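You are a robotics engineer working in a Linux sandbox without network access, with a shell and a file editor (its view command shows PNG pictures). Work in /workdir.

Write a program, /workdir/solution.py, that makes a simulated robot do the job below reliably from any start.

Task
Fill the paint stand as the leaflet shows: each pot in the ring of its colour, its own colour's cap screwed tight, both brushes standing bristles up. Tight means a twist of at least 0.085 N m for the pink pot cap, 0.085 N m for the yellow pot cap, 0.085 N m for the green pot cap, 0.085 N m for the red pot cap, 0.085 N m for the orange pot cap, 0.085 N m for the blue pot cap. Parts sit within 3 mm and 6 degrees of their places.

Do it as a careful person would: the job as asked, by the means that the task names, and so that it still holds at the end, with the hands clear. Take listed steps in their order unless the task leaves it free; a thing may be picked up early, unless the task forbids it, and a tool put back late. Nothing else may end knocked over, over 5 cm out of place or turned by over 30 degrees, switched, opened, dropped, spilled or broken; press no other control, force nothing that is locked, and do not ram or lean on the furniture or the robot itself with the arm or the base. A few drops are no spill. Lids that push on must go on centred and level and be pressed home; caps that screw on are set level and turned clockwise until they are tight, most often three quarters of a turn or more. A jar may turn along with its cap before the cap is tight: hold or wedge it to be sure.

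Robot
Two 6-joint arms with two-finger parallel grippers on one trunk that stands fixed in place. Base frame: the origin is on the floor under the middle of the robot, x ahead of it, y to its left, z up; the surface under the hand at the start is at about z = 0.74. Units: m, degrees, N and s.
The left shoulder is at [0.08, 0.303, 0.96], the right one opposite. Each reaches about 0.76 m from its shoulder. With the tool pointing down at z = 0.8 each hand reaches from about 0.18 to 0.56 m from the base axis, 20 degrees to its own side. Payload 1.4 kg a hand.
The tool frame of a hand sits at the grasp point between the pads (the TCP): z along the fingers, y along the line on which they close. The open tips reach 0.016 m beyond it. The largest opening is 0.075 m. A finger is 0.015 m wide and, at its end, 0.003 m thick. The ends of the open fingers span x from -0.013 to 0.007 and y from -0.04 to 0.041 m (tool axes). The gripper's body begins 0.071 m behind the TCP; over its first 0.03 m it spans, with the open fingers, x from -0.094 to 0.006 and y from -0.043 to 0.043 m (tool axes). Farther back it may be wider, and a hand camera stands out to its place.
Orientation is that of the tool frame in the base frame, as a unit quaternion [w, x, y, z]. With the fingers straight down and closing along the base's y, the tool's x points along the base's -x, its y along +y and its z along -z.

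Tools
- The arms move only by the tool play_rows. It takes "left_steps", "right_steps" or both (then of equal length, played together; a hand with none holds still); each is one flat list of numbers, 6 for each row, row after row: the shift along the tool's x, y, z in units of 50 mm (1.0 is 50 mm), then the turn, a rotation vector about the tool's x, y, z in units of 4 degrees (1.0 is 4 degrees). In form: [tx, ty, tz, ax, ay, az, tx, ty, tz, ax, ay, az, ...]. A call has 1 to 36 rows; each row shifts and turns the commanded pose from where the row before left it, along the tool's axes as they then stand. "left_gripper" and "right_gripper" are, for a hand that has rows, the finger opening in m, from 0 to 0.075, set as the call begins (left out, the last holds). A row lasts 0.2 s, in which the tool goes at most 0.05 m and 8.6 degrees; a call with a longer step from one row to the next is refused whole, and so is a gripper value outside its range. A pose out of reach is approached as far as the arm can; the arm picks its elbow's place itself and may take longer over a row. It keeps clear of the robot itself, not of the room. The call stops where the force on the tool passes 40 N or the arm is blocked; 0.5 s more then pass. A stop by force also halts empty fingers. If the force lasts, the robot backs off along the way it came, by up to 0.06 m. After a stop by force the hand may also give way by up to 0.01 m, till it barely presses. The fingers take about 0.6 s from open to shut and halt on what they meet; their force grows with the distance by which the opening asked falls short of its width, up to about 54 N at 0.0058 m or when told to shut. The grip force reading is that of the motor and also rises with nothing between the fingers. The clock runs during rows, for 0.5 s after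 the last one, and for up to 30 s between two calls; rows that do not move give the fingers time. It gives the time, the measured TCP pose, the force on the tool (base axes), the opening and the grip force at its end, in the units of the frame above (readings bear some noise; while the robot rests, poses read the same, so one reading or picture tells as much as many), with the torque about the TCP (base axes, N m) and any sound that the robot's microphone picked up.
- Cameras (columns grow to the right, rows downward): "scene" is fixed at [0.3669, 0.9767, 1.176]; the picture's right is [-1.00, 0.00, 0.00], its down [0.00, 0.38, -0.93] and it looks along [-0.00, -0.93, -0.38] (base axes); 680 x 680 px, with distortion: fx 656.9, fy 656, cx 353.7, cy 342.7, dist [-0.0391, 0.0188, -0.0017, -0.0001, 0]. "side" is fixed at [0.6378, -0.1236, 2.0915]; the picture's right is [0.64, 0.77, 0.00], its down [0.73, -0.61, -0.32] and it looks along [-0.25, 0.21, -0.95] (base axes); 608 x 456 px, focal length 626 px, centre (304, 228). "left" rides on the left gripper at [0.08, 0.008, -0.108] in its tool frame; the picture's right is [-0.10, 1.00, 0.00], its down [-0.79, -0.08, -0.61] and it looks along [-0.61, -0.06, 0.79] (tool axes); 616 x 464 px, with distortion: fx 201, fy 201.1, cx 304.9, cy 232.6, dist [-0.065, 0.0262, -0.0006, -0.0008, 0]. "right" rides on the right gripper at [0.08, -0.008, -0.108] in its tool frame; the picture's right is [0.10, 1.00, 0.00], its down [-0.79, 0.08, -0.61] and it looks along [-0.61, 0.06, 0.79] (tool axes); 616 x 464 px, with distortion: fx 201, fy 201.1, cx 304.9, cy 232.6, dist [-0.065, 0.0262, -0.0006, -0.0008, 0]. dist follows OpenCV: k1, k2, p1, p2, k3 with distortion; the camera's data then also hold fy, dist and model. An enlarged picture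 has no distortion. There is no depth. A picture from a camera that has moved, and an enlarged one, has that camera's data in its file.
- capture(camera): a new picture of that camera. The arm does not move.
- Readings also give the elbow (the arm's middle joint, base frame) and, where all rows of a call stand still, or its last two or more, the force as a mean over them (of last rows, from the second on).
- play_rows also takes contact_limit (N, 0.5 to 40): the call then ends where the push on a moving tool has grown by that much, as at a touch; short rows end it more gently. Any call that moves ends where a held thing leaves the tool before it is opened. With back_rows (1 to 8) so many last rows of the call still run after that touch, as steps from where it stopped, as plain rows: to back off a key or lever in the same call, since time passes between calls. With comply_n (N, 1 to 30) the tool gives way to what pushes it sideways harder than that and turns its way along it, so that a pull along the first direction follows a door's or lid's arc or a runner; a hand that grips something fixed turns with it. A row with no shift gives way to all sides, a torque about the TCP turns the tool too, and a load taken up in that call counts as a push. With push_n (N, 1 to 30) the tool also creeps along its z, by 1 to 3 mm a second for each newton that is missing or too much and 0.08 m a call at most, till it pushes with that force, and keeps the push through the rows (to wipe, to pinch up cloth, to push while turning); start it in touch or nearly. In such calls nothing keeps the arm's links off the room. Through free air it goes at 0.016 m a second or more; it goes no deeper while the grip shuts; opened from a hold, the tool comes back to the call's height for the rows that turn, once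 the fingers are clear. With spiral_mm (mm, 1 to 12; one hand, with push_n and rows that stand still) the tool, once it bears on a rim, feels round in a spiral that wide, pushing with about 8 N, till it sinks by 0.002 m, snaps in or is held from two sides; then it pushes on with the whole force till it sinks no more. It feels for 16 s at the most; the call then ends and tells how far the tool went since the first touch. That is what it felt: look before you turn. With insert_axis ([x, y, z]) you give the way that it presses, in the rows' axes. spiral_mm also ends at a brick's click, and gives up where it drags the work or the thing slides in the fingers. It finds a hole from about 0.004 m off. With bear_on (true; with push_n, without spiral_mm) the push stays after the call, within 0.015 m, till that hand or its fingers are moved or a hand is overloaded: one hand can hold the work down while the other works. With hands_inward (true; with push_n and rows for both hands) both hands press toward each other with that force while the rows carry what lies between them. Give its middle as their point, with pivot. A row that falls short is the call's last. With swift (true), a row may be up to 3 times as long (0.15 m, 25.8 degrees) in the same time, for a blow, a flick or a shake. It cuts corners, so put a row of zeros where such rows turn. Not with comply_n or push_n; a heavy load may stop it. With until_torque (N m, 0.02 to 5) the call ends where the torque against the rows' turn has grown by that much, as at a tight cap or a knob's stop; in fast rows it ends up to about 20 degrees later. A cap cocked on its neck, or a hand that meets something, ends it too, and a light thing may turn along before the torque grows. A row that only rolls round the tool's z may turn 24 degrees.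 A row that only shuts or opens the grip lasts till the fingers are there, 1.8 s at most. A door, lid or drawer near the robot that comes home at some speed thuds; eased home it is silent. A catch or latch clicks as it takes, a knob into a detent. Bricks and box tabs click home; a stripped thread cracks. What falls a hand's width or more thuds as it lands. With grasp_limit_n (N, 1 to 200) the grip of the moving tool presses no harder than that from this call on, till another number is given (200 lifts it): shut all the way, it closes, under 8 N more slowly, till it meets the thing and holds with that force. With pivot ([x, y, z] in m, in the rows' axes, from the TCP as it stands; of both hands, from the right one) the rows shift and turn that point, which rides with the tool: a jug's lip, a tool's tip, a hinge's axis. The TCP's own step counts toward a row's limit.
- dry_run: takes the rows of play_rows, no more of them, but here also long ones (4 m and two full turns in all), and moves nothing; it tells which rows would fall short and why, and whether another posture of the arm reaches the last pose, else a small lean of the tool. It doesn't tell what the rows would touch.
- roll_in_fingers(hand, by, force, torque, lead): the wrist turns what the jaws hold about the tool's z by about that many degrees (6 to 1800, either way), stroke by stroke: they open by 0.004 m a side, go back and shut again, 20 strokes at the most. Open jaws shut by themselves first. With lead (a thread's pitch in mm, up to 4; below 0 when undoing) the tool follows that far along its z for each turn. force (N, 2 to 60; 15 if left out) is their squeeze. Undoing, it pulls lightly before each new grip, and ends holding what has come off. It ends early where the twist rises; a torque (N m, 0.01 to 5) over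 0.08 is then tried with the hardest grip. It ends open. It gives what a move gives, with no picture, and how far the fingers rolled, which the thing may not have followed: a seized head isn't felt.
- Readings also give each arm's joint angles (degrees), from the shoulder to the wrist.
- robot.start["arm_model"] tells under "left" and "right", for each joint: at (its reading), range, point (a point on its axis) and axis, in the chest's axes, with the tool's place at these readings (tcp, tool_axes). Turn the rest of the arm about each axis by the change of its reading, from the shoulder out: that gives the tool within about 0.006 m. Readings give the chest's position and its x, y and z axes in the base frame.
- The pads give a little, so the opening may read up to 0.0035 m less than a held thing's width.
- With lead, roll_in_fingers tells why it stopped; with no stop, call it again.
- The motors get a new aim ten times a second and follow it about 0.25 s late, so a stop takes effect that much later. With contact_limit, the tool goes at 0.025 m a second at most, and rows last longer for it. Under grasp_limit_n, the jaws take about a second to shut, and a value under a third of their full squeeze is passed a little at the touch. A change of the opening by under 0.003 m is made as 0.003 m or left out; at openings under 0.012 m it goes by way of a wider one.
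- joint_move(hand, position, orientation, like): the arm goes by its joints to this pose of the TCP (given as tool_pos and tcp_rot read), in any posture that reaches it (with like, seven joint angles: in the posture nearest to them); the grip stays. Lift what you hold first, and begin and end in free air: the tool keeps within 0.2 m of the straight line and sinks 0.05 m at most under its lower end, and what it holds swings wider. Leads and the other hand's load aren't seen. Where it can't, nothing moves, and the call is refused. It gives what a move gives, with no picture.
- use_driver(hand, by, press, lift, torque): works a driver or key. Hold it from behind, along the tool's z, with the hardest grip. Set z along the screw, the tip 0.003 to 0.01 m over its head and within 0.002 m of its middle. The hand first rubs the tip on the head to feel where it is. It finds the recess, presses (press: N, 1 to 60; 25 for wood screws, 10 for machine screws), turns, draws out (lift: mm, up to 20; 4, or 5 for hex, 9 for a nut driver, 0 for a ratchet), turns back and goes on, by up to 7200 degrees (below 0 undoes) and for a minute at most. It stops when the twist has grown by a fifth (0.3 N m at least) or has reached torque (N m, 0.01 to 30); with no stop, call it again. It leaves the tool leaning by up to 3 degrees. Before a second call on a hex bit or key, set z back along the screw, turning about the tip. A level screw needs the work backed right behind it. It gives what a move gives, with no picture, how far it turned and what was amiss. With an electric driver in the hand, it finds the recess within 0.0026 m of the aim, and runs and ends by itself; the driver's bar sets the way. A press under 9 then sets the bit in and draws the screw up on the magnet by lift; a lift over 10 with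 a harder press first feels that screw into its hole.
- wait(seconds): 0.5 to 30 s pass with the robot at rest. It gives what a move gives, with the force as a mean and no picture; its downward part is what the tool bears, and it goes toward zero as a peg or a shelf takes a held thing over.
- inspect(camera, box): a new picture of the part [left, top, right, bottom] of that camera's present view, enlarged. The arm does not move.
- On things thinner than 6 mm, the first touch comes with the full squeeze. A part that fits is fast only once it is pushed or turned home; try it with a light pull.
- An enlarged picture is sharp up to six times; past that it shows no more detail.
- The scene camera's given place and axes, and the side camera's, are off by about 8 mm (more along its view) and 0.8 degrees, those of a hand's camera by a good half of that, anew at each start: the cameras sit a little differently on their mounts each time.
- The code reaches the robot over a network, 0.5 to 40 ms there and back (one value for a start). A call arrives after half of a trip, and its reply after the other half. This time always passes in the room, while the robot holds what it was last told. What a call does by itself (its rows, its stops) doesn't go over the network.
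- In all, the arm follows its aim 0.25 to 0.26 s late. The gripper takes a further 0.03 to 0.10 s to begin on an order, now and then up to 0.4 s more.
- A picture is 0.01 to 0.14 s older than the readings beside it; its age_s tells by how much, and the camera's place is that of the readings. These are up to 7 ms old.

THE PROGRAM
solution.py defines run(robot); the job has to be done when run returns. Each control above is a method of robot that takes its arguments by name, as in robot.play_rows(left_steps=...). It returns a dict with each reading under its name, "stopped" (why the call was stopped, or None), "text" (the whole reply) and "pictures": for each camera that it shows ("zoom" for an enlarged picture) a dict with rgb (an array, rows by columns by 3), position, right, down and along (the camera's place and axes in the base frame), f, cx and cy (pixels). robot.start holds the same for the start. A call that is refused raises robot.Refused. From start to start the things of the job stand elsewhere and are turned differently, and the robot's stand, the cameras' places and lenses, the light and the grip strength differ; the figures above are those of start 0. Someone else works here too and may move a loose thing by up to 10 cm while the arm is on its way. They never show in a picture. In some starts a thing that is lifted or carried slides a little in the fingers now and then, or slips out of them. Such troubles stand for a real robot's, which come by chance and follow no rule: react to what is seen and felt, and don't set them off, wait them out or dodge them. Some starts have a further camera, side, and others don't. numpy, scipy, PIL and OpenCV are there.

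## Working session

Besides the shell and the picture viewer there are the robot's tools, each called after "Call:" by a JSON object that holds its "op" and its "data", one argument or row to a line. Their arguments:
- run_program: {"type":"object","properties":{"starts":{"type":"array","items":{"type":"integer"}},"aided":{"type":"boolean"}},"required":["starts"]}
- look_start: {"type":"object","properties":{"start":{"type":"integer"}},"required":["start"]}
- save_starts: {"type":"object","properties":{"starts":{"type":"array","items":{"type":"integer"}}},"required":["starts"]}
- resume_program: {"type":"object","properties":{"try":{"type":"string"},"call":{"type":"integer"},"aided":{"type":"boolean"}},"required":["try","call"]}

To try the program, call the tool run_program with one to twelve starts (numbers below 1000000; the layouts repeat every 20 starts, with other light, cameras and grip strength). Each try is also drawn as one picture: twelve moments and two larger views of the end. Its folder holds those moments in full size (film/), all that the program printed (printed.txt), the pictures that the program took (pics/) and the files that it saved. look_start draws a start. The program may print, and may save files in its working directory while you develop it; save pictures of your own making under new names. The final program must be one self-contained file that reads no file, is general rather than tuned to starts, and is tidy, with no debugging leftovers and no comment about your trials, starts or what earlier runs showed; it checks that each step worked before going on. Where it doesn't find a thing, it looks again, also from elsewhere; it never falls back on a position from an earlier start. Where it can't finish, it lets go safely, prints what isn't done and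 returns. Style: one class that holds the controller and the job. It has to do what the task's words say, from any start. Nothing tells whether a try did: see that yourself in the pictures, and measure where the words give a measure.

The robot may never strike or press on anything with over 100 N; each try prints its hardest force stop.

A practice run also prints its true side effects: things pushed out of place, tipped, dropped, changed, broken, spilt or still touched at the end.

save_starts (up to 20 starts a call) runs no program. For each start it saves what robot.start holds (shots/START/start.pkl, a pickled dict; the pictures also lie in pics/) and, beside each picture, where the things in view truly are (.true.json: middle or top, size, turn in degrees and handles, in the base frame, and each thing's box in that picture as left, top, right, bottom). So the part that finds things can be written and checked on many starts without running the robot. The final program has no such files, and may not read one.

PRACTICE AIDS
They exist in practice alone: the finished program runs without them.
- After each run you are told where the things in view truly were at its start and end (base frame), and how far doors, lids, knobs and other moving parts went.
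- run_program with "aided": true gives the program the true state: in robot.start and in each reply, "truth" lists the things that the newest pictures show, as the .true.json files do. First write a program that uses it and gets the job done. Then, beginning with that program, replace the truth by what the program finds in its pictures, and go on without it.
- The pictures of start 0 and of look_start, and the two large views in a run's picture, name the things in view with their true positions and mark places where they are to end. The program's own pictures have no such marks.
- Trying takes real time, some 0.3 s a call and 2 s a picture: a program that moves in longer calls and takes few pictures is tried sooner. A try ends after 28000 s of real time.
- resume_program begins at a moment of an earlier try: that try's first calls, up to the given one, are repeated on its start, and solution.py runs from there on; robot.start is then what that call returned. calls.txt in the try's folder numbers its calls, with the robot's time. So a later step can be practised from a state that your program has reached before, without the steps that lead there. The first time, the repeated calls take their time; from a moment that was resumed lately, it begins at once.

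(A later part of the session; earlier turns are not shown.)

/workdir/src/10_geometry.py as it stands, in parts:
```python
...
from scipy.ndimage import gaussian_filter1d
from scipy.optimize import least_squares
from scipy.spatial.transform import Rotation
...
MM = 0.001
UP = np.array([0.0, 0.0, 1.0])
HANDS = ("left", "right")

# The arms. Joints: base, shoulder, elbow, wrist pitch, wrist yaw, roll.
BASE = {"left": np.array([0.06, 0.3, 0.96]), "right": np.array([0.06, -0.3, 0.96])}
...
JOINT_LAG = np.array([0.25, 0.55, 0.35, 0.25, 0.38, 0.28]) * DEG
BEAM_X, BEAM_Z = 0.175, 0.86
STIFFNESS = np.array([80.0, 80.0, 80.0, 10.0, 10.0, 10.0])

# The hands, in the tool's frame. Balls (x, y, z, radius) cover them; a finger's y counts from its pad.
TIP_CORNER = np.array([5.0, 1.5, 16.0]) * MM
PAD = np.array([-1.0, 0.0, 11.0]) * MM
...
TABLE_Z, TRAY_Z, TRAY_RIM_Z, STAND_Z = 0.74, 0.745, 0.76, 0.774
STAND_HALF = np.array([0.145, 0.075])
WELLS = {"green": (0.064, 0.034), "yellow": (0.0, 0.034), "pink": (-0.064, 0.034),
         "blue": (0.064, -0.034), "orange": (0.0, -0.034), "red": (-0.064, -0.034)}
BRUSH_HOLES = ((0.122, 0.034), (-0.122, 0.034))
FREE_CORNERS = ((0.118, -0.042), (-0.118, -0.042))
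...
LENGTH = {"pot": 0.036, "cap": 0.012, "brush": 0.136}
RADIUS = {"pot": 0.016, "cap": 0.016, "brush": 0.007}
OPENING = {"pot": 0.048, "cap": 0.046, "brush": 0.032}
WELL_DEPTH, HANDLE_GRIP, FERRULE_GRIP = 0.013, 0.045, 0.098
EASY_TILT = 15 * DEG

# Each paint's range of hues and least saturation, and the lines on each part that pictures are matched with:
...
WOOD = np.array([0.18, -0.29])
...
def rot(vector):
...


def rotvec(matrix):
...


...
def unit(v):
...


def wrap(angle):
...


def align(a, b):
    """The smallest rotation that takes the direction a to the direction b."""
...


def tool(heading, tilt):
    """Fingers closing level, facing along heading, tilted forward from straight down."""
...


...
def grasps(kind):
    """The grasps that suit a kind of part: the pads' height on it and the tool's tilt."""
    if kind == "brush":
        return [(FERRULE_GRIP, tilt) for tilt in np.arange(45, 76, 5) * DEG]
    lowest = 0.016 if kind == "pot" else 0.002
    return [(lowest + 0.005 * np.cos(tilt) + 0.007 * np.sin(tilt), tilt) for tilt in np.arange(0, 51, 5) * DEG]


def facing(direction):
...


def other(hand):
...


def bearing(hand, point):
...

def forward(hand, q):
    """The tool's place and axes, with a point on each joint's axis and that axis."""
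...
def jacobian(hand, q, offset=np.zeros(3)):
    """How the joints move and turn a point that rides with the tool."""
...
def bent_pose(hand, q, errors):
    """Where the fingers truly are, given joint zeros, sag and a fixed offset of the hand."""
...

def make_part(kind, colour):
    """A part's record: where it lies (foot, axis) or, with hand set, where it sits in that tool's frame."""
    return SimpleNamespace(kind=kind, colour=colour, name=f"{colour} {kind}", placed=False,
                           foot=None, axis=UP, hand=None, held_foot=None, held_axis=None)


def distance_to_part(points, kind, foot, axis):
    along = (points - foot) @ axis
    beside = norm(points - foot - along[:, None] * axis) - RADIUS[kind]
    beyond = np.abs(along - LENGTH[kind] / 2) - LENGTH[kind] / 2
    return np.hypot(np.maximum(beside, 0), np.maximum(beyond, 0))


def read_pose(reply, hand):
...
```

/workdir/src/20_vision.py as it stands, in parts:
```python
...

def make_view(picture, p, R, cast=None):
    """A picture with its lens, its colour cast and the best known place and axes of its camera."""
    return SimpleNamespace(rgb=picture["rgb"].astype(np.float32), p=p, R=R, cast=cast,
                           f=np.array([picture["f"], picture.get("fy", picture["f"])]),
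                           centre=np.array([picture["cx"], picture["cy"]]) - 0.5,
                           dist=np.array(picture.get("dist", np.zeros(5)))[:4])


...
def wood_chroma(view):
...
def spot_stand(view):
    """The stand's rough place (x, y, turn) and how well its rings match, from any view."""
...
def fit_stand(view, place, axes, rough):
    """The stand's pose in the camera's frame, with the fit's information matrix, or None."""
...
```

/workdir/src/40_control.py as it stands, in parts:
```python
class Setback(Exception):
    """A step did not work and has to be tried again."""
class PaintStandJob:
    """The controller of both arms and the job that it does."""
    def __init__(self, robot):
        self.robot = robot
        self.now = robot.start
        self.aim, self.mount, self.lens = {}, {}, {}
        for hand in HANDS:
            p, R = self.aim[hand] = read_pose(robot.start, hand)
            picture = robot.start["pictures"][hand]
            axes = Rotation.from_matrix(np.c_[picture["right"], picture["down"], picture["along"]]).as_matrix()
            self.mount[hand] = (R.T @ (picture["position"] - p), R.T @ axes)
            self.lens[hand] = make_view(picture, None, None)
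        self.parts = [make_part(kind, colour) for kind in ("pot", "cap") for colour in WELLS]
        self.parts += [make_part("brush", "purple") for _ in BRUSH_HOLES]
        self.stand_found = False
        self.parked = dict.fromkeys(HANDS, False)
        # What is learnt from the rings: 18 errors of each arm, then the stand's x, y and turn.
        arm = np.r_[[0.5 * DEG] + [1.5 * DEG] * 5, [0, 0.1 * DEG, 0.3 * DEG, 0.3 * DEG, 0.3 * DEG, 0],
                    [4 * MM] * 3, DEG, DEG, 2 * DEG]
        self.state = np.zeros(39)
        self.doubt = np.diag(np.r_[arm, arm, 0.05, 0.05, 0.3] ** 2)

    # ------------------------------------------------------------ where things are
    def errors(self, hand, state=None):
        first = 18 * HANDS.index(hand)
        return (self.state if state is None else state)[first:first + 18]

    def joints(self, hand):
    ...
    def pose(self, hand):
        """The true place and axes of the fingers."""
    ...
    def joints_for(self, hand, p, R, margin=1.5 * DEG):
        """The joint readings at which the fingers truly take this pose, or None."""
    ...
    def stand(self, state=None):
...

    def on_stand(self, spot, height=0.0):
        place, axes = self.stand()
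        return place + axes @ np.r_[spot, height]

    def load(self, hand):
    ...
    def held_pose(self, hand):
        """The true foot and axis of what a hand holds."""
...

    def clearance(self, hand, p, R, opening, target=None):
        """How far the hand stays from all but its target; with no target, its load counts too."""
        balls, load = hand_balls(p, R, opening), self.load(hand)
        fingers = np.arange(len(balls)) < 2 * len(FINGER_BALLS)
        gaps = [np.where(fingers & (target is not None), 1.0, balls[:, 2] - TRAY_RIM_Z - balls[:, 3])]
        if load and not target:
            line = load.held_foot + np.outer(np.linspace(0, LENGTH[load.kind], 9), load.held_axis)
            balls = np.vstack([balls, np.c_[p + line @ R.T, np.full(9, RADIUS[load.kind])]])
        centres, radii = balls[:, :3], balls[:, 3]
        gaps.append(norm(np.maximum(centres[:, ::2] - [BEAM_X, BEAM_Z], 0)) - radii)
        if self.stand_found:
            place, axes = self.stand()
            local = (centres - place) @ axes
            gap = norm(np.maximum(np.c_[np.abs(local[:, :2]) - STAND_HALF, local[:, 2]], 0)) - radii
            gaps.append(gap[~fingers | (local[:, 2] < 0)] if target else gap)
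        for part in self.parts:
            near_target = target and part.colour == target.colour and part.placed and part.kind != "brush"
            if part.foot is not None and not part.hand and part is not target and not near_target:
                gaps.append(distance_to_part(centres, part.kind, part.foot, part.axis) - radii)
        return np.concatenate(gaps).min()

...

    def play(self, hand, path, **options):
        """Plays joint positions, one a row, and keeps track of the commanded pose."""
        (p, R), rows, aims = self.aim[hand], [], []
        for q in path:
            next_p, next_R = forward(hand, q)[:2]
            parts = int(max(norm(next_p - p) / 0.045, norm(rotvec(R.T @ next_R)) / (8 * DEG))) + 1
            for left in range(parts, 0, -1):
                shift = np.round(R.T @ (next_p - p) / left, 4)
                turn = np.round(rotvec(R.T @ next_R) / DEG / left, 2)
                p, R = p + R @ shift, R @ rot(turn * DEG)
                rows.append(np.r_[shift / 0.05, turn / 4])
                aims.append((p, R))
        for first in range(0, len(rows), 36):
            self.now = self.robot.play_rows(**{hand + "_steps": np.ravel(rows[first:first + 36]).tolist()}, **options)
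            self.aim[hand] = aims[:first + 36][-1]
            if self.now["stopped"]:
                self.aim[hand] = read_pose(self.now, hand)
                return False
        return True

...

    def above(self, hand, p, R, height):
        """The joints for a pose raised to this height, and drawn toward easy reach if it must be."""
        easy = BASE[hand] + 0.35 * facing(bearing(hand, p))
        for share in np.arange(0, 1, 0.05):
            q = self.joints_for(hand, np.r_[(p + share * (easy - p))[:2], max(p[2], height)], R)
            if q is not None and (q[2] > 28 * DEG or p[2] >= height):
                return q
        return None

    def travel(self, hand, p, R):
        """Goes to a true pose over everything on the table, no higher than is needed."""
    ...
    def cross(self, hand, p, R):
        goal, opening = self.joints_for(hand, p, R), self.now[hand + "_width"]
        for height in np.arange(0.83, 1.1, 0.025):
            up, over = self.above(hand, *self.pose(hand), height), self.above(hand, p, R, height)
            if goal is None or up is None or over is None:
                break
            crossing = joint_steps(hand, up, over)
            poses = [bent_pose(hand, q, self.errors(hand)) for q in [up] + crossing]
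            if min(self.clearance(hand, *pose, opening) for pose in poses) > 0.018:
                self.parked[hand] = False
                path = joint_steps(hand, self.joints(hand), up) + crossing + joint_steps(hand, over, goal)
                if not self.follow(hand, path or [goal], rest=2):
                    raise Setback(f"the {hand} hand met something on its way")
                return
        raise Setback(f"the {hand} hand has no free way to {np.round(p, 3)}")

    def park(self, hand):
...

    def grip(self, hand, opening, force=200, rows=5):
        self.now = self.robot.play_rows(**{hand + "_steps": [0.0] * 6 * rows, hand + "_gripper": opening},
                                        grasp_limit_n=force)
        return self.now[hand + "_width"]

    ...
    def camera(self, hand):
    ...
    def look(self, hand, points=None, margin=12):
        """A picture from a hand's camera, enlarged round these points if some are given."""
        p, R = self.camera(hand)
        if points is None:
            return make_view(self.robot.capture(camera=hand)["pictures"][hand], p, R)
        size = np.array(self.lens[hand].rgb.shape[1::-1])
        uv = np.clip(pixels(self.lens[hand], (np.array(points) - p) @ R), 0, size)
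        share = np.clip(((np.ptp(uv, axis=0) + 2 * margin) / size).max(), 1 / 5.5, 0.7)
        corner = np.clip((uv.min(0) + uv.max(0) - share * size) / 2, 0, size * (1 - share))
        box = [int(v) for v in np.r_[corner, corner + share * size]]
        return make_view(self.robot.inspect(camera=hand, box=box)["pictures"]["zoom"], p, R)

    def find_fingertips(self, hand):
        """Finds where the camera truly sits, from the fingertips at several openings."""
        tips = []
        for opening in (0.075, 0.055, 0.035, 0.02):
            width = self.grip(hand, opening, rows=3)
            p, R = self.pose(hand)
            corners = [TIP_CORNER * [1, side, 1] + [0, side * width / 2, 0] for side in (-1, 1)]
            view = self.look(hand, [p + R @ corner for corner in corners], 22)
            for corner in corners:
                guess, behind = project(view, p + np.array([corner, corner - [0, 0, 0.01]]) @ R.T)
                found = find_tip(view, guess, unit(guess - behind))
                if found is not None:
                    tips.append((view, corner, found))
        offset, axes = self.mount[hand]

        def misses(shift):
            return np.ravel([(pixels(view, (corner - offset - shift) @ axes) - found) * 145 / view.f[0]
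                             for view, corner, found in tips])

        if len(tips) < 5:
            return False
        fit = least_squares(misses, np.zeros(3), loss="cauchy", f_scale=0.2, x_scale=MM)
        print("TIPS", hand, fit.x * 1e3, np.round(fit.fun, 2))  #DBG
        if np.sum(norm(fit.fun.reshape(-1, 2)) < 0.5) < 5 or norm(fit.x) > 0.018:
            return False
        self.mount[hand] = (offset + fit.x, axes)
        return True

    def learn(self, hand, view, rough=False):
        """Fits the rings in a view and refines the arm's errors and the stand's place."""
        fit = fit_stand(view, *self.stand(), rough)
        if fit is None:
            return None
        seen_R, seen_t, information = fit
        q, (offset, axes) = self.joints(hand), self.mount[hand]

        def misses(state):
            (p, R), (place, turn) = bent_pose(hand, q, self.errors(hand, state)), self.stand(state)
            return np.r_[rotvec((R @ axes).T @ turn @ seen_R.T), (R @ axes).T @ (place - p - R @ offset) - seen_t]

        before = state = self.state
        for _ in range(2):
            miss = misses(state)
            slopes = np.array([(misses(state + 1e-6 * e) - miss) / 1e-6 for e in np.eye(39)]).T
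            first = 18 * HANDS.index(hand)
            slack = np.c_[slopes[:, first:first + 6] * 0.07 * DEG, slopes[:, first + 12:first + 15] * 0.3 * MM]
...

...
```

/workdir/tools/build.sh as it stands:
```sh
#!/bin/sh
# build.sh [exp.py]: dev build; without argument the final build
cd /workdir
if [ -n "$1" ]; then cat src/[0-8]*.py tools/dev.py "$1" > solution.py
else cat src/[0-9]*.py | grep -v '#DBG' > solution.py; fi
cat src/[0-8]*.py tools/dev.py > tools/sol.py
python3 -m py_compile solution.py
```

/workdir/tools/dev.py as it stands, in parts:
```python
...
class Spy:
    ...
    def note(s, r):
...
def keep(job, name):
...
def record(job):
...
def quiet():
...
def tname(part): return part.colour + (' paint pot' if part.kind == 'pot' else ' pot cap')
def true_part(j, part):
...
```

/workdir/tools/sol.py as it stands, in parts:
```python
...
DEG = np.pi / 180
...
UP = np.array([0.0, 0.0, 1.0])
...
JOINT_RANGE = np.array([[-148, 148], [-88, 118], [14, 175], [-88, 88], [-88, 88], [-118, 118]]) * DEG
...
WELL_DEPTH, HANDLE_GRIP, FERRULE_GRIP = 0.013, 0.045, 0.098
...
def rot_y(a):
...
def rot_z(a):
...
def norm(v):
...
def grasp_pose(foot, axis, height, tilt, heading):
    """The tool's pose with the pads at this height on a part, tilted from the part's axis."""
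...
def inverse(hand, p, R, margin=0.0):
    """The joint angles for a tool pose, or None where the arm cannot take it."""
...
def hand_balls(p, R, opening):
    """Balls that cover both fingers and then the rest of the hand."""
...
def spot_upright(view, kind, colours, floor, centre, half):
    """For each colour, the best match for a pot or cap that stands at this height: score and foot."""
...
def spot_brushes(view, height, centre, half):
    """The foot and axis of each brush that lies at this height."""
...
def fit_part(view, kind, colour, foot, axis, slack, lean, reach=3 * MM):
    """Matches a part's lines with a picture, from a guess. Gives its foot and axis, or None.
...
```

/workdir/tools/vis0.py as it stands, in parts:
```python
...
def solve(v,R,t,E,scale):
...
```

```bash
cd /workdir && cat > tools/t4.py <<'EOF'
import sys; sys.path.insert(0,'/workdir/tools')
from sol import *
from scipy.optimize import differential_evolution
def score(v,pairs,verbose=False):
    x,y,z,lean,az,hr,hl=v; axis=rot_z(az*DEG)@rot_y(lean*DEG)@UP; foot=np.array([x,y,z]); marg=99; gap=1; low=9
    for a,b in pairs:
        B=[]
        for (h,g,t),hd in ((a,hr),(b,hl)):
            p,R=grasp_pose(foot,axis,g,t*DEG,hd*DEG)
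            for back in (0,.06):
                q=inverse(h,p-R[:,2]*back,R,-3)
                if q is None: return 200
                marg=min(marg,(q-JOINT_RANGE[:,0]).min()/DEG,(JOINT_RANGE[:,1]-q).min()/DEG,q[2]/DEG-35)
                if verbose and not back: print('  ',h,g,t,np.round(q/DEG),np.round(R[:,2],2))
            B.append(hand_balls(p,R,.032)); low=min(low,(B[-1][:,2]-B[-1][:,3]).min())
        A,B=B; gap=min(gap,(norm(A[:,None,:3]-B[None,:,:3])-A[:,None,3]-B[None,:,3]).min())
    if verbose: print(np.round(v,3),marg,gap,low)
    return -min(marg,gap*1e3,(low-.8)*500)
H,F=HANDLE_GRIP,FERRULE_GRIP
sets={'A':[(('right',H,g),('left',F,t)) for g in (70,110) for t in (45,65)],
      'B':[(('right',F,g),('left',H,90)) for g in (45,75,110)]}
k=sys.argv[1]
for seed in (0,1):
    r=differential_evolution(score,[(.3,.58),(-.1,.1),(.84,1.05),(0,110),(-180,180),(-180,180),(-180,180)],args=(sets[k],),seed=seed,maxiter=60,popsize=14,tol=1e-3,polish=False)
    print(k); score(r.x,sets[k],True)
EOF
python3 tools/t4.py A > /tmp/a.txt & cd /workdir; python3 tools/t4.py B > /tmp/b.txt; wait; cat /tmp/a.txt /tmp/b.txt
```

```text
A
   right 0.045 70 [ 52. -18. 120.  24.  14.  47.] [ 0.29  0.77 -0.57]
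   left 0.098 45 [-45. -33. 128.  19. -28. -44.] [ 0.24 -0.9  -0.36]
   right 0.045 70 [ 52. -18. 120.  24.  14.  47.] [ 0.29  0.77 -0.57]
   left 0.098 65 [-33. -35. 145. -14. -53. -35.] [ 0.08 -0.99 -0.06]
   right 0.045 110 [ 32. -16. 149. -42.  60.  31.] [-0.03  1.   -0.01]
   left 0.098 45 [-45. -33. 128.  19. -28. -44.] [ 0.24 -0.9  -0.36]
   right 0.045 110 [ 32. -16. 149. -42.  60.  31.] [-0.03  1.   -0.01]
   left 0.098 65 [-33. -35. 145. -14. -53. -35.] [ 0.08 -0.99 -0.06]
[  0.303  -0.01    1.012  35.617 144.84   86.737 -93.266] 14.087771796144125 0.012021385285253375 0.9566049731762843
A
   right 0.045 70 [ 35. -11. 110.  32.  32.  40.] [ 0.23  0.8  -0.55]
   left 0.098 45 [-35.  -2.  92.  45. -45. -49.] [ 0.01 -0.87 -0.49]
   right 0.045 70 [ 35. -11. 110.  32.  32.  40.] [ 0.23  0.8  -0.55]
   left 0.098 65 [-28.  -8. 113.   8. -64. -35.] [-0.08 -0.98 -0.18]
   right 0.045 110 [ 21.  -7. 147. -61.  62.   3.] [0.1  0.99 0.09]
   left 0.098 45 [-35.  -2.  92.  45. -45. -49.] [ 0.01 -0.87 -0.49]
   right 0.045 110 [ 21.  -7. 147. -61.  62.   3.] [0.1  0.99 0.09]
   left 0.098 65 [-28.  -8. 113.   8. -64. -35.] [-0.08 -0.98 -0.18]
[  0.341  -0.039   1.019  19.503 123.682  81.216 -98.786] 13.317978272719516 0.01202176420225327 0.947723548359231
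B
   right 0.098 45 [ 24.  46.  71.  46.  51. -18.] [-0.16  0.79 -0.6 ]
   left 0.045 90 [-16.  38.  94.  43. -67. -24.] [-0.21 -0.89 -0.39]
   right 0.098 75 [ 27.  23. 117. -14.  33. -45.] [ 0.35  0.8  -0.49]
   left 0.045 90 [-16.  38.  94.  43. -67. -24.] [-0.21 -0.89 -0.39]
   right 0.098 110 [ 40.  22. 141. -62.  -6. -56.] [ 0.82  0.54 -0.21]
   left 0.045 90 [-16.  38.  94.  43. -67. -24.] [-0.21 -0.89 -0.39]
[  0.347   0.065   0.864  62.641 -26.233  37.968 -89.903] 20.044808414620267 0.019577812957453544 0.8654467875583227
B
   right 0.098 45 [ 33.  28.  63.  54.  42. -12.] [ 0.   0.8 -0.6]
   left 0.045 90 [-13.   4. 106.  41. -63. -23.] [ 0.01 -0.91 -0.4 ]
   right 0.098 75 [ 36.   3. 113.  -6.  27. -34.] [ 0.41  0.86 -0.3 ]
   left 0.045 90 [-13.   4. 106.  41. -63. -23.] [ 0.01 -0.91 -0.4 ]
   right 0.098 110 [ 47.   5. 140. -64.  -5. -41.] [0.75 0.65 0.15]
   left 0.045 90 [-13.   4. 106.  41. -63. -23.] [ 0.01 -0.91 -0.4 ]
[  0.33    0.092   0.992  41.609 -28.847  51.811 -81.421] 20.71145755711626 0.02067880942267684 0.9628116789143109
```

```bash
cd /workdir && cp -r src /tmp/src_old && python3 - <<'EOF'
p='src/10_geometry.py'; s=open(p).read()
s=s.replace("from scipy.optimize import least_squares","from scipy.optimize import least_squares, linear_sum_assignment, minimize")
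s=s.replace('''UP = np.array([0.0, 0.0, 1.0])
''','''UP = np.array([0.0, 0.0, 1.0])
NO_FORCE = np.zeros(3)
''')
s=s.replace('''WELL_DEPTH, HANDLE_GRIP, FERRULE_GRIP = 0.013, 0.045, 0.098
EASY_TILT = 15 * DEG
''','''SEAT = {"pot": -0.013, "cap": 0.014, "brush": -0.025}
RIM, THREAD_START = 0.023, 0.017
HANDLE_GRIP, FERRULE_GRIP, BRUSH_REST_Z = 0.045, 0.098, 0.762

# How the hands work. A lookout is a distance from the arm's base, a turn inward and a tilt.
EASY_TILT, GRIP_FORCE = 15 * DEG, 20
HOOK_TILT, HOOK_OFFSET = 5 * DEG, 2.5 * MM
LOOKOUTS = ((0.26, 10, -5), (0.42, 10, 12), (0.42, 40, 12), (0.26, 45, -5), (0.42, -20, 12), (0.26, -25, -5),
            (0.5, 25, 28), (0.5, -5, 28), (0.34, 65, 5))
''')
s=s.replace('''    lowest = 0.016 if kind == "pot" else 0.002''','''    lowest = 0.016 if kind == "pot" else 0.001''')
a=s.index('def make_part'); b=s.index('def distance_to_part')
s=s[:a]+'''def make_part(kind, colour, place):
    """A part's record. It lies at foot and axis, or sits at held_foot and held_axis in the frame of a hand.

    home is its place in the stand's frame, and spot is where it is there, once it has been put in."""
    return SimpleNamespace(kind=kind, colour=colour, name=f"{colour} {kind}", home=np.r_[place, SEAT[kind]],
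                           foot=None, axis=UP, score=0.0, hand=None, held_foot=None, held_axis=None,
                           spot=None, done=False)


'''+s[b:]
open(p,'w').write(s)

p='src/40_control.py'; s=open(p).read()
s=s.replace('''        self.aim, self.mount, self.lens = {}, {}, {}
''','''        self.aim, self.mount, self.lens, self.cast = {}, {}, {}, {}
''')
s=s.replace('''            self.lens[hand] = make_view(picture, None, None)
        self.parts = [make_part(kind, colour) for kind in ("pot", "cap") for colour in WELLS]
        self.parts += [make_part("brush", "purple") for _ in BRUSH_HOLES]
''','''            self.lens[hand] = make_view(picture, None, None, None)
            self.cast[hand] = wood_chroma(self.lens[hand]) - WOOD
        self.parts = [make_part(kind, colour, well) for kind in ("pot", "cap") for colour, well in WELLS.items()]
        self.parts += [make_part("brush", "purple", hole) for hole in BRUSH_HOLES]
''')
s=s.replace('''        self.parked = dict.fromkeys(HANDS, False)
''','''        self.parked = dict.fromkeys(HANDS, False)
        self.pressing = dict.fromkeys(HANDS, NO_FORCE)
''')
s=s.replace('''        self.doubt = np.diag(np.r_[arm, arm, 0.05, 0.05, 0.3] ** 2)
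''','''        self.doubt = np.diag(np.r_[arm, arm, STAND_DOUBT] ** 2)
        self.backlash = dict.fromkeys(HANDS, np.zeros(18))
''')
s=s.replace('''        return (self.state if state is None else state)[first:first + 18]
''','''        return self.state[first:first + 18] + self.backlash[hand] if state is None else state[first:first + 18]
''')
s=s.replace('''    def on_stand(self, spot, height=0.0):
        place, axes = self.stand()
        return place + axes @ np.r_[spot, height]
''','''    def on_stand(self, spot, height=None):
        place, axes = self.stand()
        return place + axes @ (spot if height is None else np.r_[spot[:2], height])

    def in_stand_frame(self, point):
        place, axes = self.stand()
        return (point - place) @ axes
''')
s=s.replace('''    def clearance(self''','''    def held_grasp(self, part):
        return (PAD - part.held_foot) @ part.held_axis, np.arctan2(-part.held_axis[0], -part.held_axis[2])

    def carry_pose(self, part, foot, axis, heading):
        """The pose of the hand that brings the part in it to this foot and axis."""
        R = grasp_pose(foot, axis, *self.held_grasp(part), heading)[1]
        R = align(R @ part.held_axis, axis) @ R
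        return foot - R @ part.held_foot, R

    def clearance(self''')
s=s.replace('''            place, axes = self.stand()
            local = (centres - place) @ axes
''','''            local = self.in_stand_frame(centres)
''')
s=s.replace('''part.colour == target.colour and part.placed and part.kind != "brush"''','''part.colour == target.colour and part.done and part.kind == "pot"''')
a=s.index('    def play(self'); b=s.index('    def above(self')
s=s[:a]+'''    def note(self, reply):
        """Takes in a reply's readings and checks that each hand still has its load."""
        self.now = reply
        for part in self.parts:
            if part.hand and reply[part.hand + "_width"] < RADIUS[part.kind]:
                part.hand = part.foot = None
                raise Setback(f"the {part.name} slipped out of the fingers")

    def play(self, hand, path):
        """Plays joint positions, one a row, and keeps track of the commanded pose."""
        (p, R), rows, aims = self.aim[hand], [], []
        for q in path:
            next_p, next_R = forward(hand, q)[:2]
            parts = int(max(norm(next_p - p) / 0.045, norm(rotvec(R.T @ next_R)) / (8 * DEG))) + 1
            for left in range(parts, 0, -1):
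                shift = np.round(R.T @ (next_p - p) / left, 4)
                turn = np.round(rotvec(R.T @ next_R) / DEG / left, 2)
                p, R = p + R @ shift, R @ rot(turn * DEG)
                rows.append(np.r_[shift / 0.05, turn / 4])
                aims.append((p, R))
        for first in range(0, len(rows), 36):
            reply = self.robot.play_rows(**{hand + "_steps": np.ravel(rows[first:first + 36]).tolist()})
            self.aim[hand] = read_pose(reply, hand) if reply["stopped"] else aims[:first + 36][-1]
            self.note(reply)
            if reply["stopped"]:
                return False
        return True

    def follow(self, hand, path, forces=None):
        """Follows joint positions. Each moving joint is led by what friction holds it back,
        and by what its spring needs to press with the given force."""
        here, led = self.joints(hand), []
        aimed = inverse(hand, *self.aim[hand], -10 * DEG)
        lead = np.clip(0 if aimed is None else aimed - here, -JOINT_LAG, JOINT_LAG)
        for q, force in zip(path, forces or [NO_FORCE] * len(path)):
            moving = np.abs(q - here) > 0.08 * DEG
            lead = np.where(moving, np.sign(q - here) * JOINT_LAG, lead * 0.5)
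            here = np.where(moving, q, here)
            led.append(q + lead + jacobian(hand, q, PAD)[:3].T @ force / STIFFNESS)
        self.pressing[hand] = NO_FORCE
        arrived = self.play(hand, led + led[-1:] * 2)
        self.pressing[hand] = force * arrived
        return arrived

    def move(self, hand, stops, speed=0.05):
        """Goes straight from stop to stop. A stop is a true pose and the force to press with there."""
        (p, R), force, path, forces = self.pose(hand), self.pressing[hand], [], []
        for next_p, next_R, next_force in stops:
            turn = rotvec(next_R @ R.T)
            count = max(norm(next_p - p) / (0.2 * speed), norm(turn) / (6 * DEG), norm(next_force - force) / 4, 1)
            for share in np.linspace(0, 1, int(np.ceil(count)) + 1)[1:]:
                path.append(self.joints_for(hand, p + (next_p - p) * share, rot(turn * share) @ R))
                forces.append(force + (next_force - force) * share)
            p, R, force = next_p, next_R, next_force
        if any(q is None for q in path):
            raise Setback(f"the {hand} hand cannot reach {np.round(p, 3)}")
        return self.follow(hand, path, forces)

    def shift(self, hand, way):
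        p, R = self.pose(hand)
        self.move(hand, [(p + way, R, NO_FORCE)])

    def carry(self, part, feet, heading, axis=UP, speed=0.05):
        self.move(part.hand, [(*self.carry_pose(part, foot, axis, heading), NO_FORCE) for foot in feet], speed)

'''+s[b:]
s=s.replace('''        goal, opening = self.joints_for(hand, p, R), self.now[hand + "_width"]
''','''        self.backlash[hand] = np.zeros(18)
        goal, opening = self.joints_for(hand, p, R), self.now[hand + "_width"]
''')
s=s.replace("self.follow(hand, path or [goal], rest=2)","self.follow(hand, path or [goal])")
s=s.replace('''    def grip(self, hand, opening, force=200, rows=5):
        self.now = self.robot.play_rows(**{hand + "_steps": [0.0] * 6 * rows, hand + "_gripper": opening},
                                        grasp_limit_n=force)
''','''    def grip(self, hand, opening, force=200):
        rows = 3 if opening else 6
        self.note(self.robot.play_rows(**{hand + "_steps": [0.0] * 6 * rows, hand + "_gripper": opening},
                                       grasp_limit_n=force))
''')
s=s.replace('''["pictures"][hand], p, R)''','''["pictures"][hand], p, R, self.cast[hand])''').replace('''["pictures"]["zoom"], p, R)''','''["pictures"]["zoom"], p, R, self.cast[hand])''')
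s=s.replace("width = self.grip(hand, opening, rows=3)","width = self.grip(hand, opening)")
s=s.replace("if len(tips) < 5:","if len(tips) < 6:").replace("< 0.5) < 5 or norm(fit.x) > 0.018:","< 0.5) < 6 or norm(fit.x) > 0.03:")
a=s.index('    def learn(self')
s=s[:a]+'''    def learn(self, hand, view, rough):
        """Fits the rings in a view and refines the arm's errors and the stand's place."""
        fit = fit_stand(view, *self.stand(), rough)
        if fit is None:
            return False
        seen_R, seen_t, information = fit
        q, (offset, axes), first = self.joints(hand), self.mount[hand], 18 * HANDS.index(hand)

        def misses(state):
            (p, R), (place, turn) = bent_pose(hand, q, self.errors(hand, state)), self.stand(state)
            return np.r_[rotvec((R @ axes).T @ turn @ seen_R.T), (R @ axes).T @ (place - p - R @ offset) - seen_t]

        state = self.state
        for _ in range(3):
            miss = misses(state)
            slopes = np.array([(misses(state + 1e-6 * e) - miss) / 1e-6 for e in np.eye(39)]).T
            slack = slopes[:, first:first + 18] * BACKLASH
            spread = slopes @ self.doubt @ slopes.T + slack @ slack.T + 4 * np.linalg.inv(information)
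            surprise = miss + slopes @ (self.state - state)
            weighted = np.linalg.solve(spread, surprise)
            state = self.state - self.doubt @ slopes.T @ weighted
        print("LEARN", self.robot.n, hand, np.round(surprise[:3] / DEG, 2), np.round(surprise[3:] / MM, 1), round(surprise @ weighted, 1), np.round(state[36:] * [1, 1, 1 / DEG], 4))  #DBG
        self.state, self.backlash[hand] = state, -BACKLASH * (slack.T @ weighted)
        self.doubt = self.doubt - self.doubt @ slopes.T @ np.linalg.solve(spread, slopes @ self.doubt)
        for part in self.parts:
            if part.spot is not None:
                part.foot = self.on_stand(part.spot)
        return True

    def sight(self, hand):
        """Looks at the rings, to know just where this hand is over the stand."""
        view = self.look(hand, [self.on_stand((x, y), 0) for x in (-0.09, 0.09) for y in (-0.06, 0.06)])
        return self.learn(hand, view, True) or self.learn(hand, view, False)

    def measure(self, hand, part, foot, axis, slack, lean=2 * DEG):
        """The foot and axis of a part that is expected here, from an enlarged picture, or None."""
        view = self.look(hand, [foot, foot + axis * LENGTH[part.kind]], 36)
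        for reach in (3 * MM, 10 * MM):
            found = fit_part(view, part.kind, part.colour, foot, axis, np.array(slack) * MM, lean, reach)
            print("MEASURE", self.robot.n, part.name, slack, None if found is None else (np.round((found[0] - foot) / MM, 1), round(np.arccos(min(1, found[1] @ axis)) / DEG, 1)))  #DBG
            if found is not None:
                return found
        return None

    def measure_held(self, part, resting_z=None):
        """Sees how a part sits in the fingers. Where it rests on something, its height is known."""
        foot, axis = self.held_pose(part.hand)
        if resting_z is None:
            found = self.measure(part.hand, part, foot, axis, (3, 3, 3))
        else:
            found = self.measure(part.hand, part, np.r_[foot[:2], resting_z], axis, (3, 3, 0.05))
        if found is not None:
            p, R = self.pose(part.hand)
            part.held_foot, part.held_axis = (found[0] - p) @ R, found[1] @ R
        return found is not None
'''
open(p,'w').write(s)
p='src/10_geometry.py'; s=open(p).read()
s=s.replace('''STIFFNESS = np.array([80.0, 80.0, 80.0, 10.0, 10.0, 10.0])
''','''STIFFNESS = np.array([80.0, 80.0, 80.0, 10.0, 10.0, 10.0])
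BACKLASH = np.r_[[0.07 * DEG] * 6, [0] * 6, [0.3 * MM] * 3, [0] * 3]
''').replace('''STAND_HALF = np.array([0.145, 0.075])
''','''STAND_HALF, STAND_DOUBT = np.array([0.145, 0.075]), np.array([0.05, 0.05, 0.3])
''')
open(p,'w').write(s)
p='src/20_vision.py'; s=open(p).read()
s=s.replace("def make_view(picture, p, R, cast=None):","def make_view(picture, p, R, cast):")
open(p,'w').write(s)
EOF
cat > src/50_plan.py <<'EOF'

    # ------------------------------------------------------------ finding

    def lookouts(self, hand):
        """Takes a hand from one place with a wide view to the next."""
        for radius, turn, tilt in LOOKOUTS:
            heading = -np.sign(BASE[hand][1]) * turn * DEG
            self.travel(hand, BASE[hand] + radius * facing(heading) - 0.02 * UP, tool(heading, tilt * DEG))
            yield

    def find_stand(self):
        """Looks round till the stand's rings are seen, and then at them with each hand from several sides."""
        self.stand_found = False
        self.doubt[36:] = self.doubt[:, 36:] = 0
        self.doubt[36:, 36:] = np.diag(STAND_DOUBT ** 2)
        for hand in HANDS:
            for _ in self.lookouts(hand):
                score, place = spot_stand(self.look(hand))
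                print("STAND", hand, score, place)  #DBG
                if score > 3:
                    self.state = np.r_[self.state[:36], place]
                    self.stand_found = self.sight(hand)
                if self.stand_found:
                    return all([self.study_stand(each) for each in (hand, other(hand))])
        return False

    def study_stand(self, hand):
        seen, toward = 0, bearing(hand, self.stand()[0])
        for turn, tilt, height in ((0, 15, 0.13), (45, 25, 0.1), (-45, 25, 0.1), (0, 38, 0.1), (20, 5, 0.12)):
            R = tool(toward + turn * DEG, tilt * DEG)
            for back in np.arange(0.03, 0.3, 0.01):
                p = self.on_stand((0, 0), height) - back * facing(toward)
                if self.joints_for(hand, p, R, 20 * DEG) is not None:
                    self.travel(hand, p, R)
                    seen += self.sight(hand)
                    break
        return seen >= 2

    def notice(self, hand, centre, half, floor=TRAY_Z):
        """Takes a picture and notes the loose parts that it shows round a place. Gives those parts."""
        view, noticed = self.look(hand), []
        loose = [part for part in self.parts if not part.hand and part.spot is None]
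        for kind, least in (("pot", 0.72), ("cap", 0.6)):
            parts = [part for part in loose if part.kind == kind]
            found = spot_upright(view, kind, [part.colour for part in parts], floor, centre, half)
            for part in parts:
                score, foot = found[part.colour]
                if score > max(least, part.score - 0.15 if part.foot is not None else 0):
                    part.foot, part.axis, part.score = foot, UP, score
                    noticed.append(part)
        brushes = [part for part in loose if part.kind == "brush"]
        found = spot_brushes(view, BRUSH_REST_Z, centre, half)
        ways = [[0.03 if part.foot is None else norm(part.foot - foot) for part in brushes] for foot, _ in found]
        for row, column in zip(*linear_sum_assignment(np.reshape(ways, (len(found), len(brushes))))):
            brushes[column].foot, brushes[column].axis = found[row]
            noticed.append(brushes[column])
        print("NOTICE", self.robot.n, hand, [(part.name, round(float(part.score), 2)) for part in noticed])  #DBG
        return noticed

    def search(self, hand, parts):
        """Looks round with a hand till the places of these parts are known."""
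        for _ in self.lookouts(hand):
            p, R = self.camera(hand)
            self.notice(hand, p + 0.14 * unit(R[:, 2] * [1, 1, 0]), 0.22)
            if all(part.foot is not None for part in parts):
                return True
        return False

    # ------------------------------------------------------------ planning

    def stance(self, hand, part, foot, axis, grasp, swing=0.0):
        """The cheapest way to stand at a part with this grasp (height, tilt): cost and heading.

        swing is how far the hand has to turn to either side there."""
        toward = bearing(hand, foot)
        headings = toward + np.arange(-80, 81, 10) * DEG if axis[2] > 0.7 else [np.arctan2(axis[1], axis[0])]
        best = (np.inf, None)
        for heading in sorted(headings, key=lambda h: abs(h - toward)):
            cost = abs(grasp[1] - EASY_TILT) / (12 * DEG) + abs(wrap(heading - toward)) / (40 * DEG)
            if cost > best[0]:
                break
            elbow, gap = np.inf, np.inf
            for turn, lift in ((0, 0), (0, 0.03), (0, 0.06)) + (((swing, 0), (-swing, 0)) if swing else ()):
                room = self.room(hand, part, *grasp_pose(foot + lift * UP, axis, *grasp, heading + turn))
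                elbow, gap = np.minimum((elbow, gap), room)
                if gap <= 0:
                    break
            else:
                cost += max(55 * DEG - elbow, 0) / (8 * DEG) + max(0.014 - gap, 0) / (3 * MM)
                best = min(best, (cost, heading))
        return best

    def room(self, hand, part, p, R):
        """The elbow's bend and the open hand's clearance in a pose at a part; zeros if it is out of reach."""
        q = self.joints_for(hand, p, R, 8 * DEG)
        if q is None or q[2] < 30 * DEG or (p + R @ self.mount[hand][0])[0] < BEAM_X + 0.01:
            return 0.0, 0.0
        return q[2], self.clearance(hand, p, R, OPENING[part.kind], part)

    def stances(self, part, foot, axis, choice, swing=0.0):
        """Cost and heading for each hand and grasp that can work on a part at this place."""
        found = {(hand, grasp): self.stance(hand, part, foot, axis, grasp, swing) for hand in HANDS for grasp in choice}
        return {way: stance for way, stance in found.items() if stance[1] is not None}

    def home_stances(self, part, choice):
        return self.stances(part, self.on_stand(part.home), UP, choice, 20 * DEG * (part.kind == "cap"))

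    def route(self, part):
        """The cheapest hand, grasp and heading to take a part with, and the way on from there:
        None for straight home, a corner of the stand to set it down on, or the grasp for a second hand."""
        puts = self.home_stances(part, grasps(part.kind))
        takes = self.stances(part, part.foot, part.axis, grasps(part.kind))
        routes = [(takes[way][0] + puts[way][0], way, takes[way][1], None) for way in takes if way in puts]
        if part.kind == "brush":
            choice = [(height, tilt * DEG) for height in (HANDLE_GRIP, FERRULE_GRIP) for tilt in range(80, 116, 5)]
            for (hand, grasp), (cost, heading) in self.stances(part, part.foot, part.axis, choice).items():
                passes = 1 if grasp[0] == HANDLE_GRIP else 2
                routes += [(cost + puts[way][0] + 3 * passes, (hand, grasp), heading, way)
                           for way in puts if (way[0] == hand) == (passes == 2)]
        elif not any(route[0] < 5 for route in routes) and part.foot[2] < STAND_Z - 0.012:
            for corner in FREE_CORNERS:
                stops = self.stances(part, self.on_stand(corner, 0), UP, grasps(part.kind))
                onward = min([stops[way][0] + puts[way][0] for way in stops if way in puts], default=np.inf)
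                routes += [(max(takes[way][0] + stops[way][0], onward) + 3, way, takes[way][1], corner)
                           for way in takes if way in stops and onward < np.inf]
        if not routes:
            raise Setback(f"no hand can bring the {part.name} to its place")
        cost, (hand, grasp), heading, onward = min(routes, key=lambda route: route[0])
        print("ROUTE", part.name, round(cost, 1), hand, round(grasp[0], 3), round(grasp[1] / DEG), round(heading / DEG), onward)  #DBG
        return hand, grasp, heading, onward

    def heading_at(self, part, foot, swing=0.0):
        """The best heading to bring a held part to this place with."""
        heading = self.stance(part.hand, part, foot, UP, self.held_grasp(part), swing)[1]
        if heading is None:
            raise Setback(f"the {part.hand} hand cannot bring the {part.name} to {np.round(foot, 3)}")
        return heading
EOF
cat > src/60_job.py <<'EOF'

    # ------------------------------------------------------------ taking and putting

    def take(self, part, hand, grasp, heading):
        """Goes over a part, looks again and, if it is still there, takes it."""
        expected = part.foot
        p, R = grasp_pose(part.foot, part.axis, *grasp, heading)
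        self.travel(hand, p + 0.075 * UP, R)
        self.grip(hand, OPENING[part.kind])
        on_stand = part.foot[2] > STAND_Z - 0.006
        if not any(seen is part for seen in self.notice(hand, part.foot, 0.14, STAND_Z if on_stand else TRAY_Z)):
            part.foot = None
            raise Setback(f"the {part.name} is not where it was")
        if norm(part.foot - expected) > 0.015:
            return False
        self.close_in(part, hand, grasp, heading, UP, (0.04 if part.kind == "pot" else 0.028, 0))
        self.clasp(part, hand)
        self.shift(hand, 0.045 * UP)
        if not self.measure_held(part):
            raise Setback(f"the {part.name} is not seen well in the fingers")
        return True

    def close_in(self, part, hand, grasp, heading, way, distances):
        """Brings the open fingers round a part in steps, measuring its place before each."""
        for distance in distances:
            found = self.measure(hand, part, part.foot, part.axis, (10, 10, 6))
            if found is None:
                raise Setback(f"the {part.name} is not seen well")
            part.foot = found[0]
            if part.kind == "brush":
                part.axis = found[1]
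                heading = heading if part.hand else np.arctan2(part.axis[1], part.axis[0])
            p, R = grasp_pose(part.foot, part.axis, *grasp, heading)
            self.move(hand, [(p + distance * way, R, NO_FORCE)])
        print("AT", self.robot.n, np.round((self.pose(hand)[0] - p) @ R / MM, 1))  #DBG

    def clasp(self, part, hand):
        """Shuts the fingers on a part and checks its width."""
        width = self.grip(hand, 0, GRIP_FORCE)
        print("CLASP", self.robot.n, part.name, width)  #DBG
        if not -3.5 * MM < width - 2 * RADIUS[part.kind] < 1.5 * MM:
            self.grip(hand, OPENING[part.kind])
            raise Setback(f"the fingers did not shut on the {part.name}")
        p, R = self.pose(hand)
        part.hand, part.held_foot, part.held_axis = hand, (part.foot - p) @ R, part.axis @ R
        part.held_foot[1] = part.held_axis[1] = 0

    def let_go(self, part):
        """Opens the fingers and raises them; gives the hand."""
        hand = part.hand
        part.foot, part.axis, part.hand = self.held_pose(hand)[0], UP, None
        self.grip(hand, OPENING[part.kind])
        self.shift(hand, 0.045 * UP)
        return hand

    def set_down(self, part, corner):
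        """Stands a pot or cap on a free corner of the stand."""
        heading = self.heading_at(part, self.on_stand(corner, 0))
        self.travel(part.hand, *self.carry_pose(part, self.on_stand(corner, 0.035), UP, heading))
        self.sight(part.hand)
        self.measure_held(part)
        self.carry(part, [self.on_stand(corner, -0.004)], heading)
        self.let_go(part)

    def insert(self, part):
        """Puts a pot into its well or a brush into its hole, and checks that it stands there."""
        hand, heading = part.hand, self.heading_at(part, self.on_stand(part.home))
        self.travel(hand, *self.carry_pose(part, self.on_stand(part.home, 0.04), UP, heading))
        self.sight(hand)
        self.measure_held(part)
        for attempt in range(6):
            self.carry(part, [self.on_stand(part.home, 0.012)], heading)
            self.sight(hand)
            if not attempt:
                self.measure_held(part)
            self.carry(part, [self.on_stand(part.home, 0.003), self.on_stand(part.home, -0.012)], heading, speed=0.02)
            print("INSERT", self.robot.n, np.round((self.held_pose(hand)[0] - self.on_stand(part.home)) / MM, 1))  #DBG
            if self.held_pose(hand)[0][2] < STAND_Z - 0.006:
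                break
            self.sight(hand)
            self.measure_held(part, STAND_Z)
        else:
            raise Setback(f"the {part.name} does not go in")
        seated = self.carry_pose(part, self.on_stand(part.home), UP, heading)
        self.move(hand, [(*seated, force * -UP) for force in (0, 3, 3, 1)])
        print("SEATED", self.robot.n, np.round((self.held_pose(hand)[0] - self.on_stand(part.home)) / MM, 1))  #DBG
        self.let_go(part)
        self.confirm(part, hand)

    def confirm(self, part, hand):
        """Looks whether a part stands in its place."""
        self.sight(hand)
        found = self.measure(hand, part, self.on_stand(part.home), UP, (2, 2, 1))
        if found is None or norm(found[0] - self.on_stand(part.home)) > 3 * MM or found[1][2] < np.cos(6 * DEG):
            raise Setback(f"the {part.name} does not stand in its place")
        part.spot, part.done = np.r_[self.in_stand_frame(found[0])[:2], part.home[2]], True
        part.foot = self.on_stand(part.spot)

    # ------------------------------------------------------------ caps

    def start_cap(self, cap):
        """Hooks a cap's low edge over the neck, then slides and levels it till it sinks onto the thread."""
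        hand, heading = cap.hand, self.heading_at(cap, self.on_stand(cap.home), 20 * DEG)
        pot = next(part for part in self.parts if part.colour == cap.colour)
        low = -facing(heading)
        leaning, first = rot(np.cross(UP, low) * HOOK_TILT) @ UP, heading + 15 * DEG
        self.travel(hand, *self.carry_pose(cap, self.on_stand(pot.spot, RIM + 0.035), leaning, first))
        for _ in range(6):
            self.sight(hand)
            found = self.measure(hand, pot, pot.foot, UP, (1.5, 1.5, 0.2), DEG)
            if found is not None:
                pot.spot = np.r_[self.in_stand_frame(found[0])[:2], pot.home[2]]
            self.measure_held(cap)
            self.carry(cap, [self.on_stand(pot.spot, RIM + 0.012) + HOOK_OFFSET * low], first, leaning)
            self.sight(hand)
            rim = self.on_stand(pot.spot, RIM)
            self.carry(cap, [rim + HOOK_OFFSET * low + lift * UP for lift in (0.003, -0.005)], first, leaning, 0.02)
            self.sight(hand)
            rim = self.on_stand(pot.spot, RIM)
            self.measure_held(cap, rim[2])
            offset = self.held_pose(hand)[0] - rim
            print("TOUCH", self.robot.n, np.round(offset @ rot_z(heading) / MM, 1))  #DBG
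            stops = [(offset, leaning, 0, 0), (0 * low, leaning, 15, 1.5), (-0.003 * UP, UP, 25, 0.5), (-0.006 * UP, UP, 30, 0)]
            self.move(hand, [(*self.carry_pose(cap, rim + way, axis, first - turn * DEG), -4 * UP - push * low)
                             for way, axis, turn, push in stops], 0.01)
            print("HOOK", self.robot.n, np.round((self.held_pose(hand)[0] - rim) @ rot_z(heading) / MM, 1))  #DBG
            if self.held_pose(hand)[0][2] < rim[2] - 3.5 * MM:
                cap.spot = np.r_[pot.spot[:2], THREAD_START]
                cap.foot, cap.axis, cap.hand = self.on_stand(cap.spot), UP, None
                self.move(hand, [(*self.pose(hand), -UP)])
                self.grip(hand, OPENING["cap"])
                return hand, self.held_grasp(cap)[1], heading
            self.carry(cap, [rim + 0.004 * UP], heading)
            self.carry(cap, [rim + 0.035 * UP], first, leaning)
        raise Setback(f"the {cap.name} does not sink onto its neck")

    def turn_range(self, hand, cap, grasp, heading):
        """The headings between which the hand can turn a cap, from the leftmost to the rightmost."""
        ends = []
        for side in (1, -1):
            end = heading + side * 15 * DEG
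            for turn in heading + side * np.arange(20, 51, 5) * DEG:
                if self.room(hand, cap, *grasp_pose(cap.foot, UP, *grasp, turn))[1] < 0.005:
                    break
                end = turn
            ends.append(end)
        return ends

    def screw(self, cap, hand, tilt, heading):
        """Turns a cap down in strokes. In the last ones it wedges the pot in its well."""
        grasp = (0.006, tilt)
        first, last = self.turn_range(hand, cap, grasp, heading)
        here, turned, wedged = heading - 15 * DEG, 0.0, 0.0

        def arc(start, end, force):
            foot = self.on_stand(cap.spot, max(THREAD_START - turned / (2 * np.pi) * 2.5 * MM, SEAT["cap"]))
            count = int(abs(end - start) / (6 * DEG)) + 2
            return [(*grasp_pose(foot, UP, *grasp, turn), force) for turn in np.linspace(start, end, count)]

        while wedged < 90 * DEG:
            self.move(hand, arc(here, first, NO_FORCE))
            width = self.grip(hand, 0)
            if abs(width - 0.031) > 2 * MM:
                self.grip(hand, OPENING["cap"])
                raise Setback(f"the fingers did not shut on the {cap.name}")
            hard = turned > 330 * DEG
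            force = -26 * UP + 10 * facing(bearing(hand, cap.foot)) if hard else -10 * UP
            stroke = arc(first, last, force)
            self.move(hand, stroke)
            print("STROKE", self.robot.n, round(turned / DEG), round((first - last) / DEG), width, self.now[hand + "_contact_force"], self.now[hand + "_torque"], self.dbg(hand, cap))  #DBG
            self.move(hand, [(*stroke[-1][:2], -UP)])
            self.grip(hand, OPENING["cap"])
            here, turned, wedged = last, turned + first - last, wedged + hard * (first - last)
        self.move(hand, arc(here, heading, NO_FORCE))
        self.shift(hand, 0.035 * UP)
        self.confirm(cap, hand)

    # ------------------------------------------------------------ brushes

    def meeting(self, brush, grasp):
        """Where a brush is best passed on to this grasp: its foot and axis, and each hand's heading."""
        ways = ((brush.hand, self.held_grasp(brush)), (other(brush.hand), grasp))

        def unpack(v):
            return np.array([0.36, 0, 0.96]) + 0.15 * v[:3], unit(np.r_[v[3:5], 1]), v[5:] - np.sign([BASE[hand][1] for hand, _ in ways]) * 1.4

        def cost(v):
            foot, axis, headings = unpack(v)
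            margins, balls = [(foot[2] - 0.9) * 10 + 0.4, (foot[0] - 0.3) * 10 + 0.4], []
            for (hand, way), heading in zip(ways, headings):
                p, R = grasp_pose(foot, axis, *way, heading)
                balls.append(hand_balls(p, R, OPENING["brush"]))
                for q in (inverse(hand, p - back * R[:, 2], R, -np.pi) for back in (0, 0.07)):
                    margins += [-2] if q is None else [*(q - JOINT_RANGE[:, 0]), *(JOINT_RANGE[:, 1] - q), q[2] - 0.6]
            a, b = balls[0][:, None], balls[1]
            margins.append((norm(a[..., :3] - b[:, :3]) - a[..., 3] - b[:, 3]).min() * 20)
            return np.exp(-8 * np.array(margins)).sum() + 0.01 * v @ v

        best = minimize(cost, np.zeros(7), method="Powell", options={"xtol": 0.02, "ftol": 0.01})
        print("MEET", best.fun, unpack(best.x))  #DBG
        return unpack(best.x)

    def hand_over(self, brush, grasp):
        """Passes a brush to the other hand in the air."""
        giver, taker = brush.hand, other(brush.hand)
        foot, axis, headings = self.meeting(brush, grasp)
        self.travel(giver, *self.carry_pose(brush, foot, axis, headings[0]))
        self.measure_held(brush)
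        brush.foot, brush.axis = self.held_pose(giver)
        p, R = grasp_pose(brush.foot, brush.axis, *grasp, headings[1])
        self.grip(taker, OPENING["brush"])
        self.travel(taker, p - 0.07 * R[:, 2], R)
        self.close_in(brush, taker, grasp, headings[1], -R[:, 2], (0.03, 0))
        self.clasp(brush, taker)
        self.grip(giver, OPENING["brush"])
        self.shift(giver, -0.07 * self.pose(giver)[1][:, 2])
        self.park(giver)
        self.measure_held(brush)

    # ------------------------------------------------------------ the job

    def bring(self, part):
        """Takes a part to its place."""
        for _ in range(5):
            if part.foot is None and not any(self.search(hand, [part]) for hand in self.finders(part)):
                raise Setback(f"the {part.name} is not found")
            hand, grasp, heading, onward = self.route(part)
            if not self.take(part, hand, grasp, heading):
                continue
            if onward and part.kind != "brush":
                self.set_down(part, onward)
                continue
            if onward and onward[0] == hand:
                self.hand_over(part, (HANDLE_GRIP, 90 * DEG))
            if onward:
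                self.hand_over(part, onward[1])
            return self.screw(part, *self.start_cap(part)) if part.kind == "cap" else self.insert(part)
        raise Setback(f"the {part.name} keeps moving")

    def finders(self, part):
        return HANDS if part.kind == "pot" else HANDS[::-1]

    def prepare(self):
        """Learns where the cameras, the stand and the parts are."""
        for hand in HANDS:
            self.park(hand)
        for hand in HANDS:
            if not self.find_fingertips(hand):
                any(self.find_fingertips(hand) for _ in self.lookouts(hand))
        if not self.find_stand():
            raise Setback("the stand is not found")
        for hand in HANDS:
            self.search(hand, [part for part in self.parts if self.finders(part)[0] == hand])
EOF
cat >> tools/dev.py <<'EOF'
def _dbg(j, hand, cap):
    T = j.robot.truth
    if not T: return ''
    j.robot.capture(camera=hand); c, p = T[cap.colour + ' pot cap'], T[cap.colour + ' paint pot']
    return 'rel %d pot %d' % ((c['yaw'] - p['yaw'] + 180) % 360 - 180, p['yaw']), c['centre'], c['tilt'], p['tilt']
PaintStandJob.dbg = _dbg
def tell(j, part):
    T = j.robot.truth
    if not T: return
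    st = T['paint stand']; f, ax = true_part(j, part); t = T[tname(part)] if part.kind != 'brush' else None
    print('TRUE', part.name, np.round(((f - st['centre']) @ rot_z(st['yaw'] * DEG) - [0, 0, .017] - part.home) / MM, 1) if t else [T['brush0'], T['brush1']], t and t['tilt'], 'seen', None if part.spot is None else np.round((part.spot - part.home) / MM, 1))
EOF
cat > exp/e8.py <<'EOF'
def run(robot):
    say = quiet(); j = PaintStandJob(Spy(robot)); record(j)
    j.prepare(); keep(j, 'ready')
    for k, part in enumerate(j.parts):
        if k in (6, 12): keep(j, part.kind)
        j.tag = part.name; print('=====', part.name)
        try: j.bring(part)
        except Setback as e: say('SETBACK', j.robot.n, e); print('SETBACK', e); return
        tell(j, part)
    for h in HANDS: j.park(h)
EOF
tools/build.sh exp/e8.py
```

```text
(no output)
```

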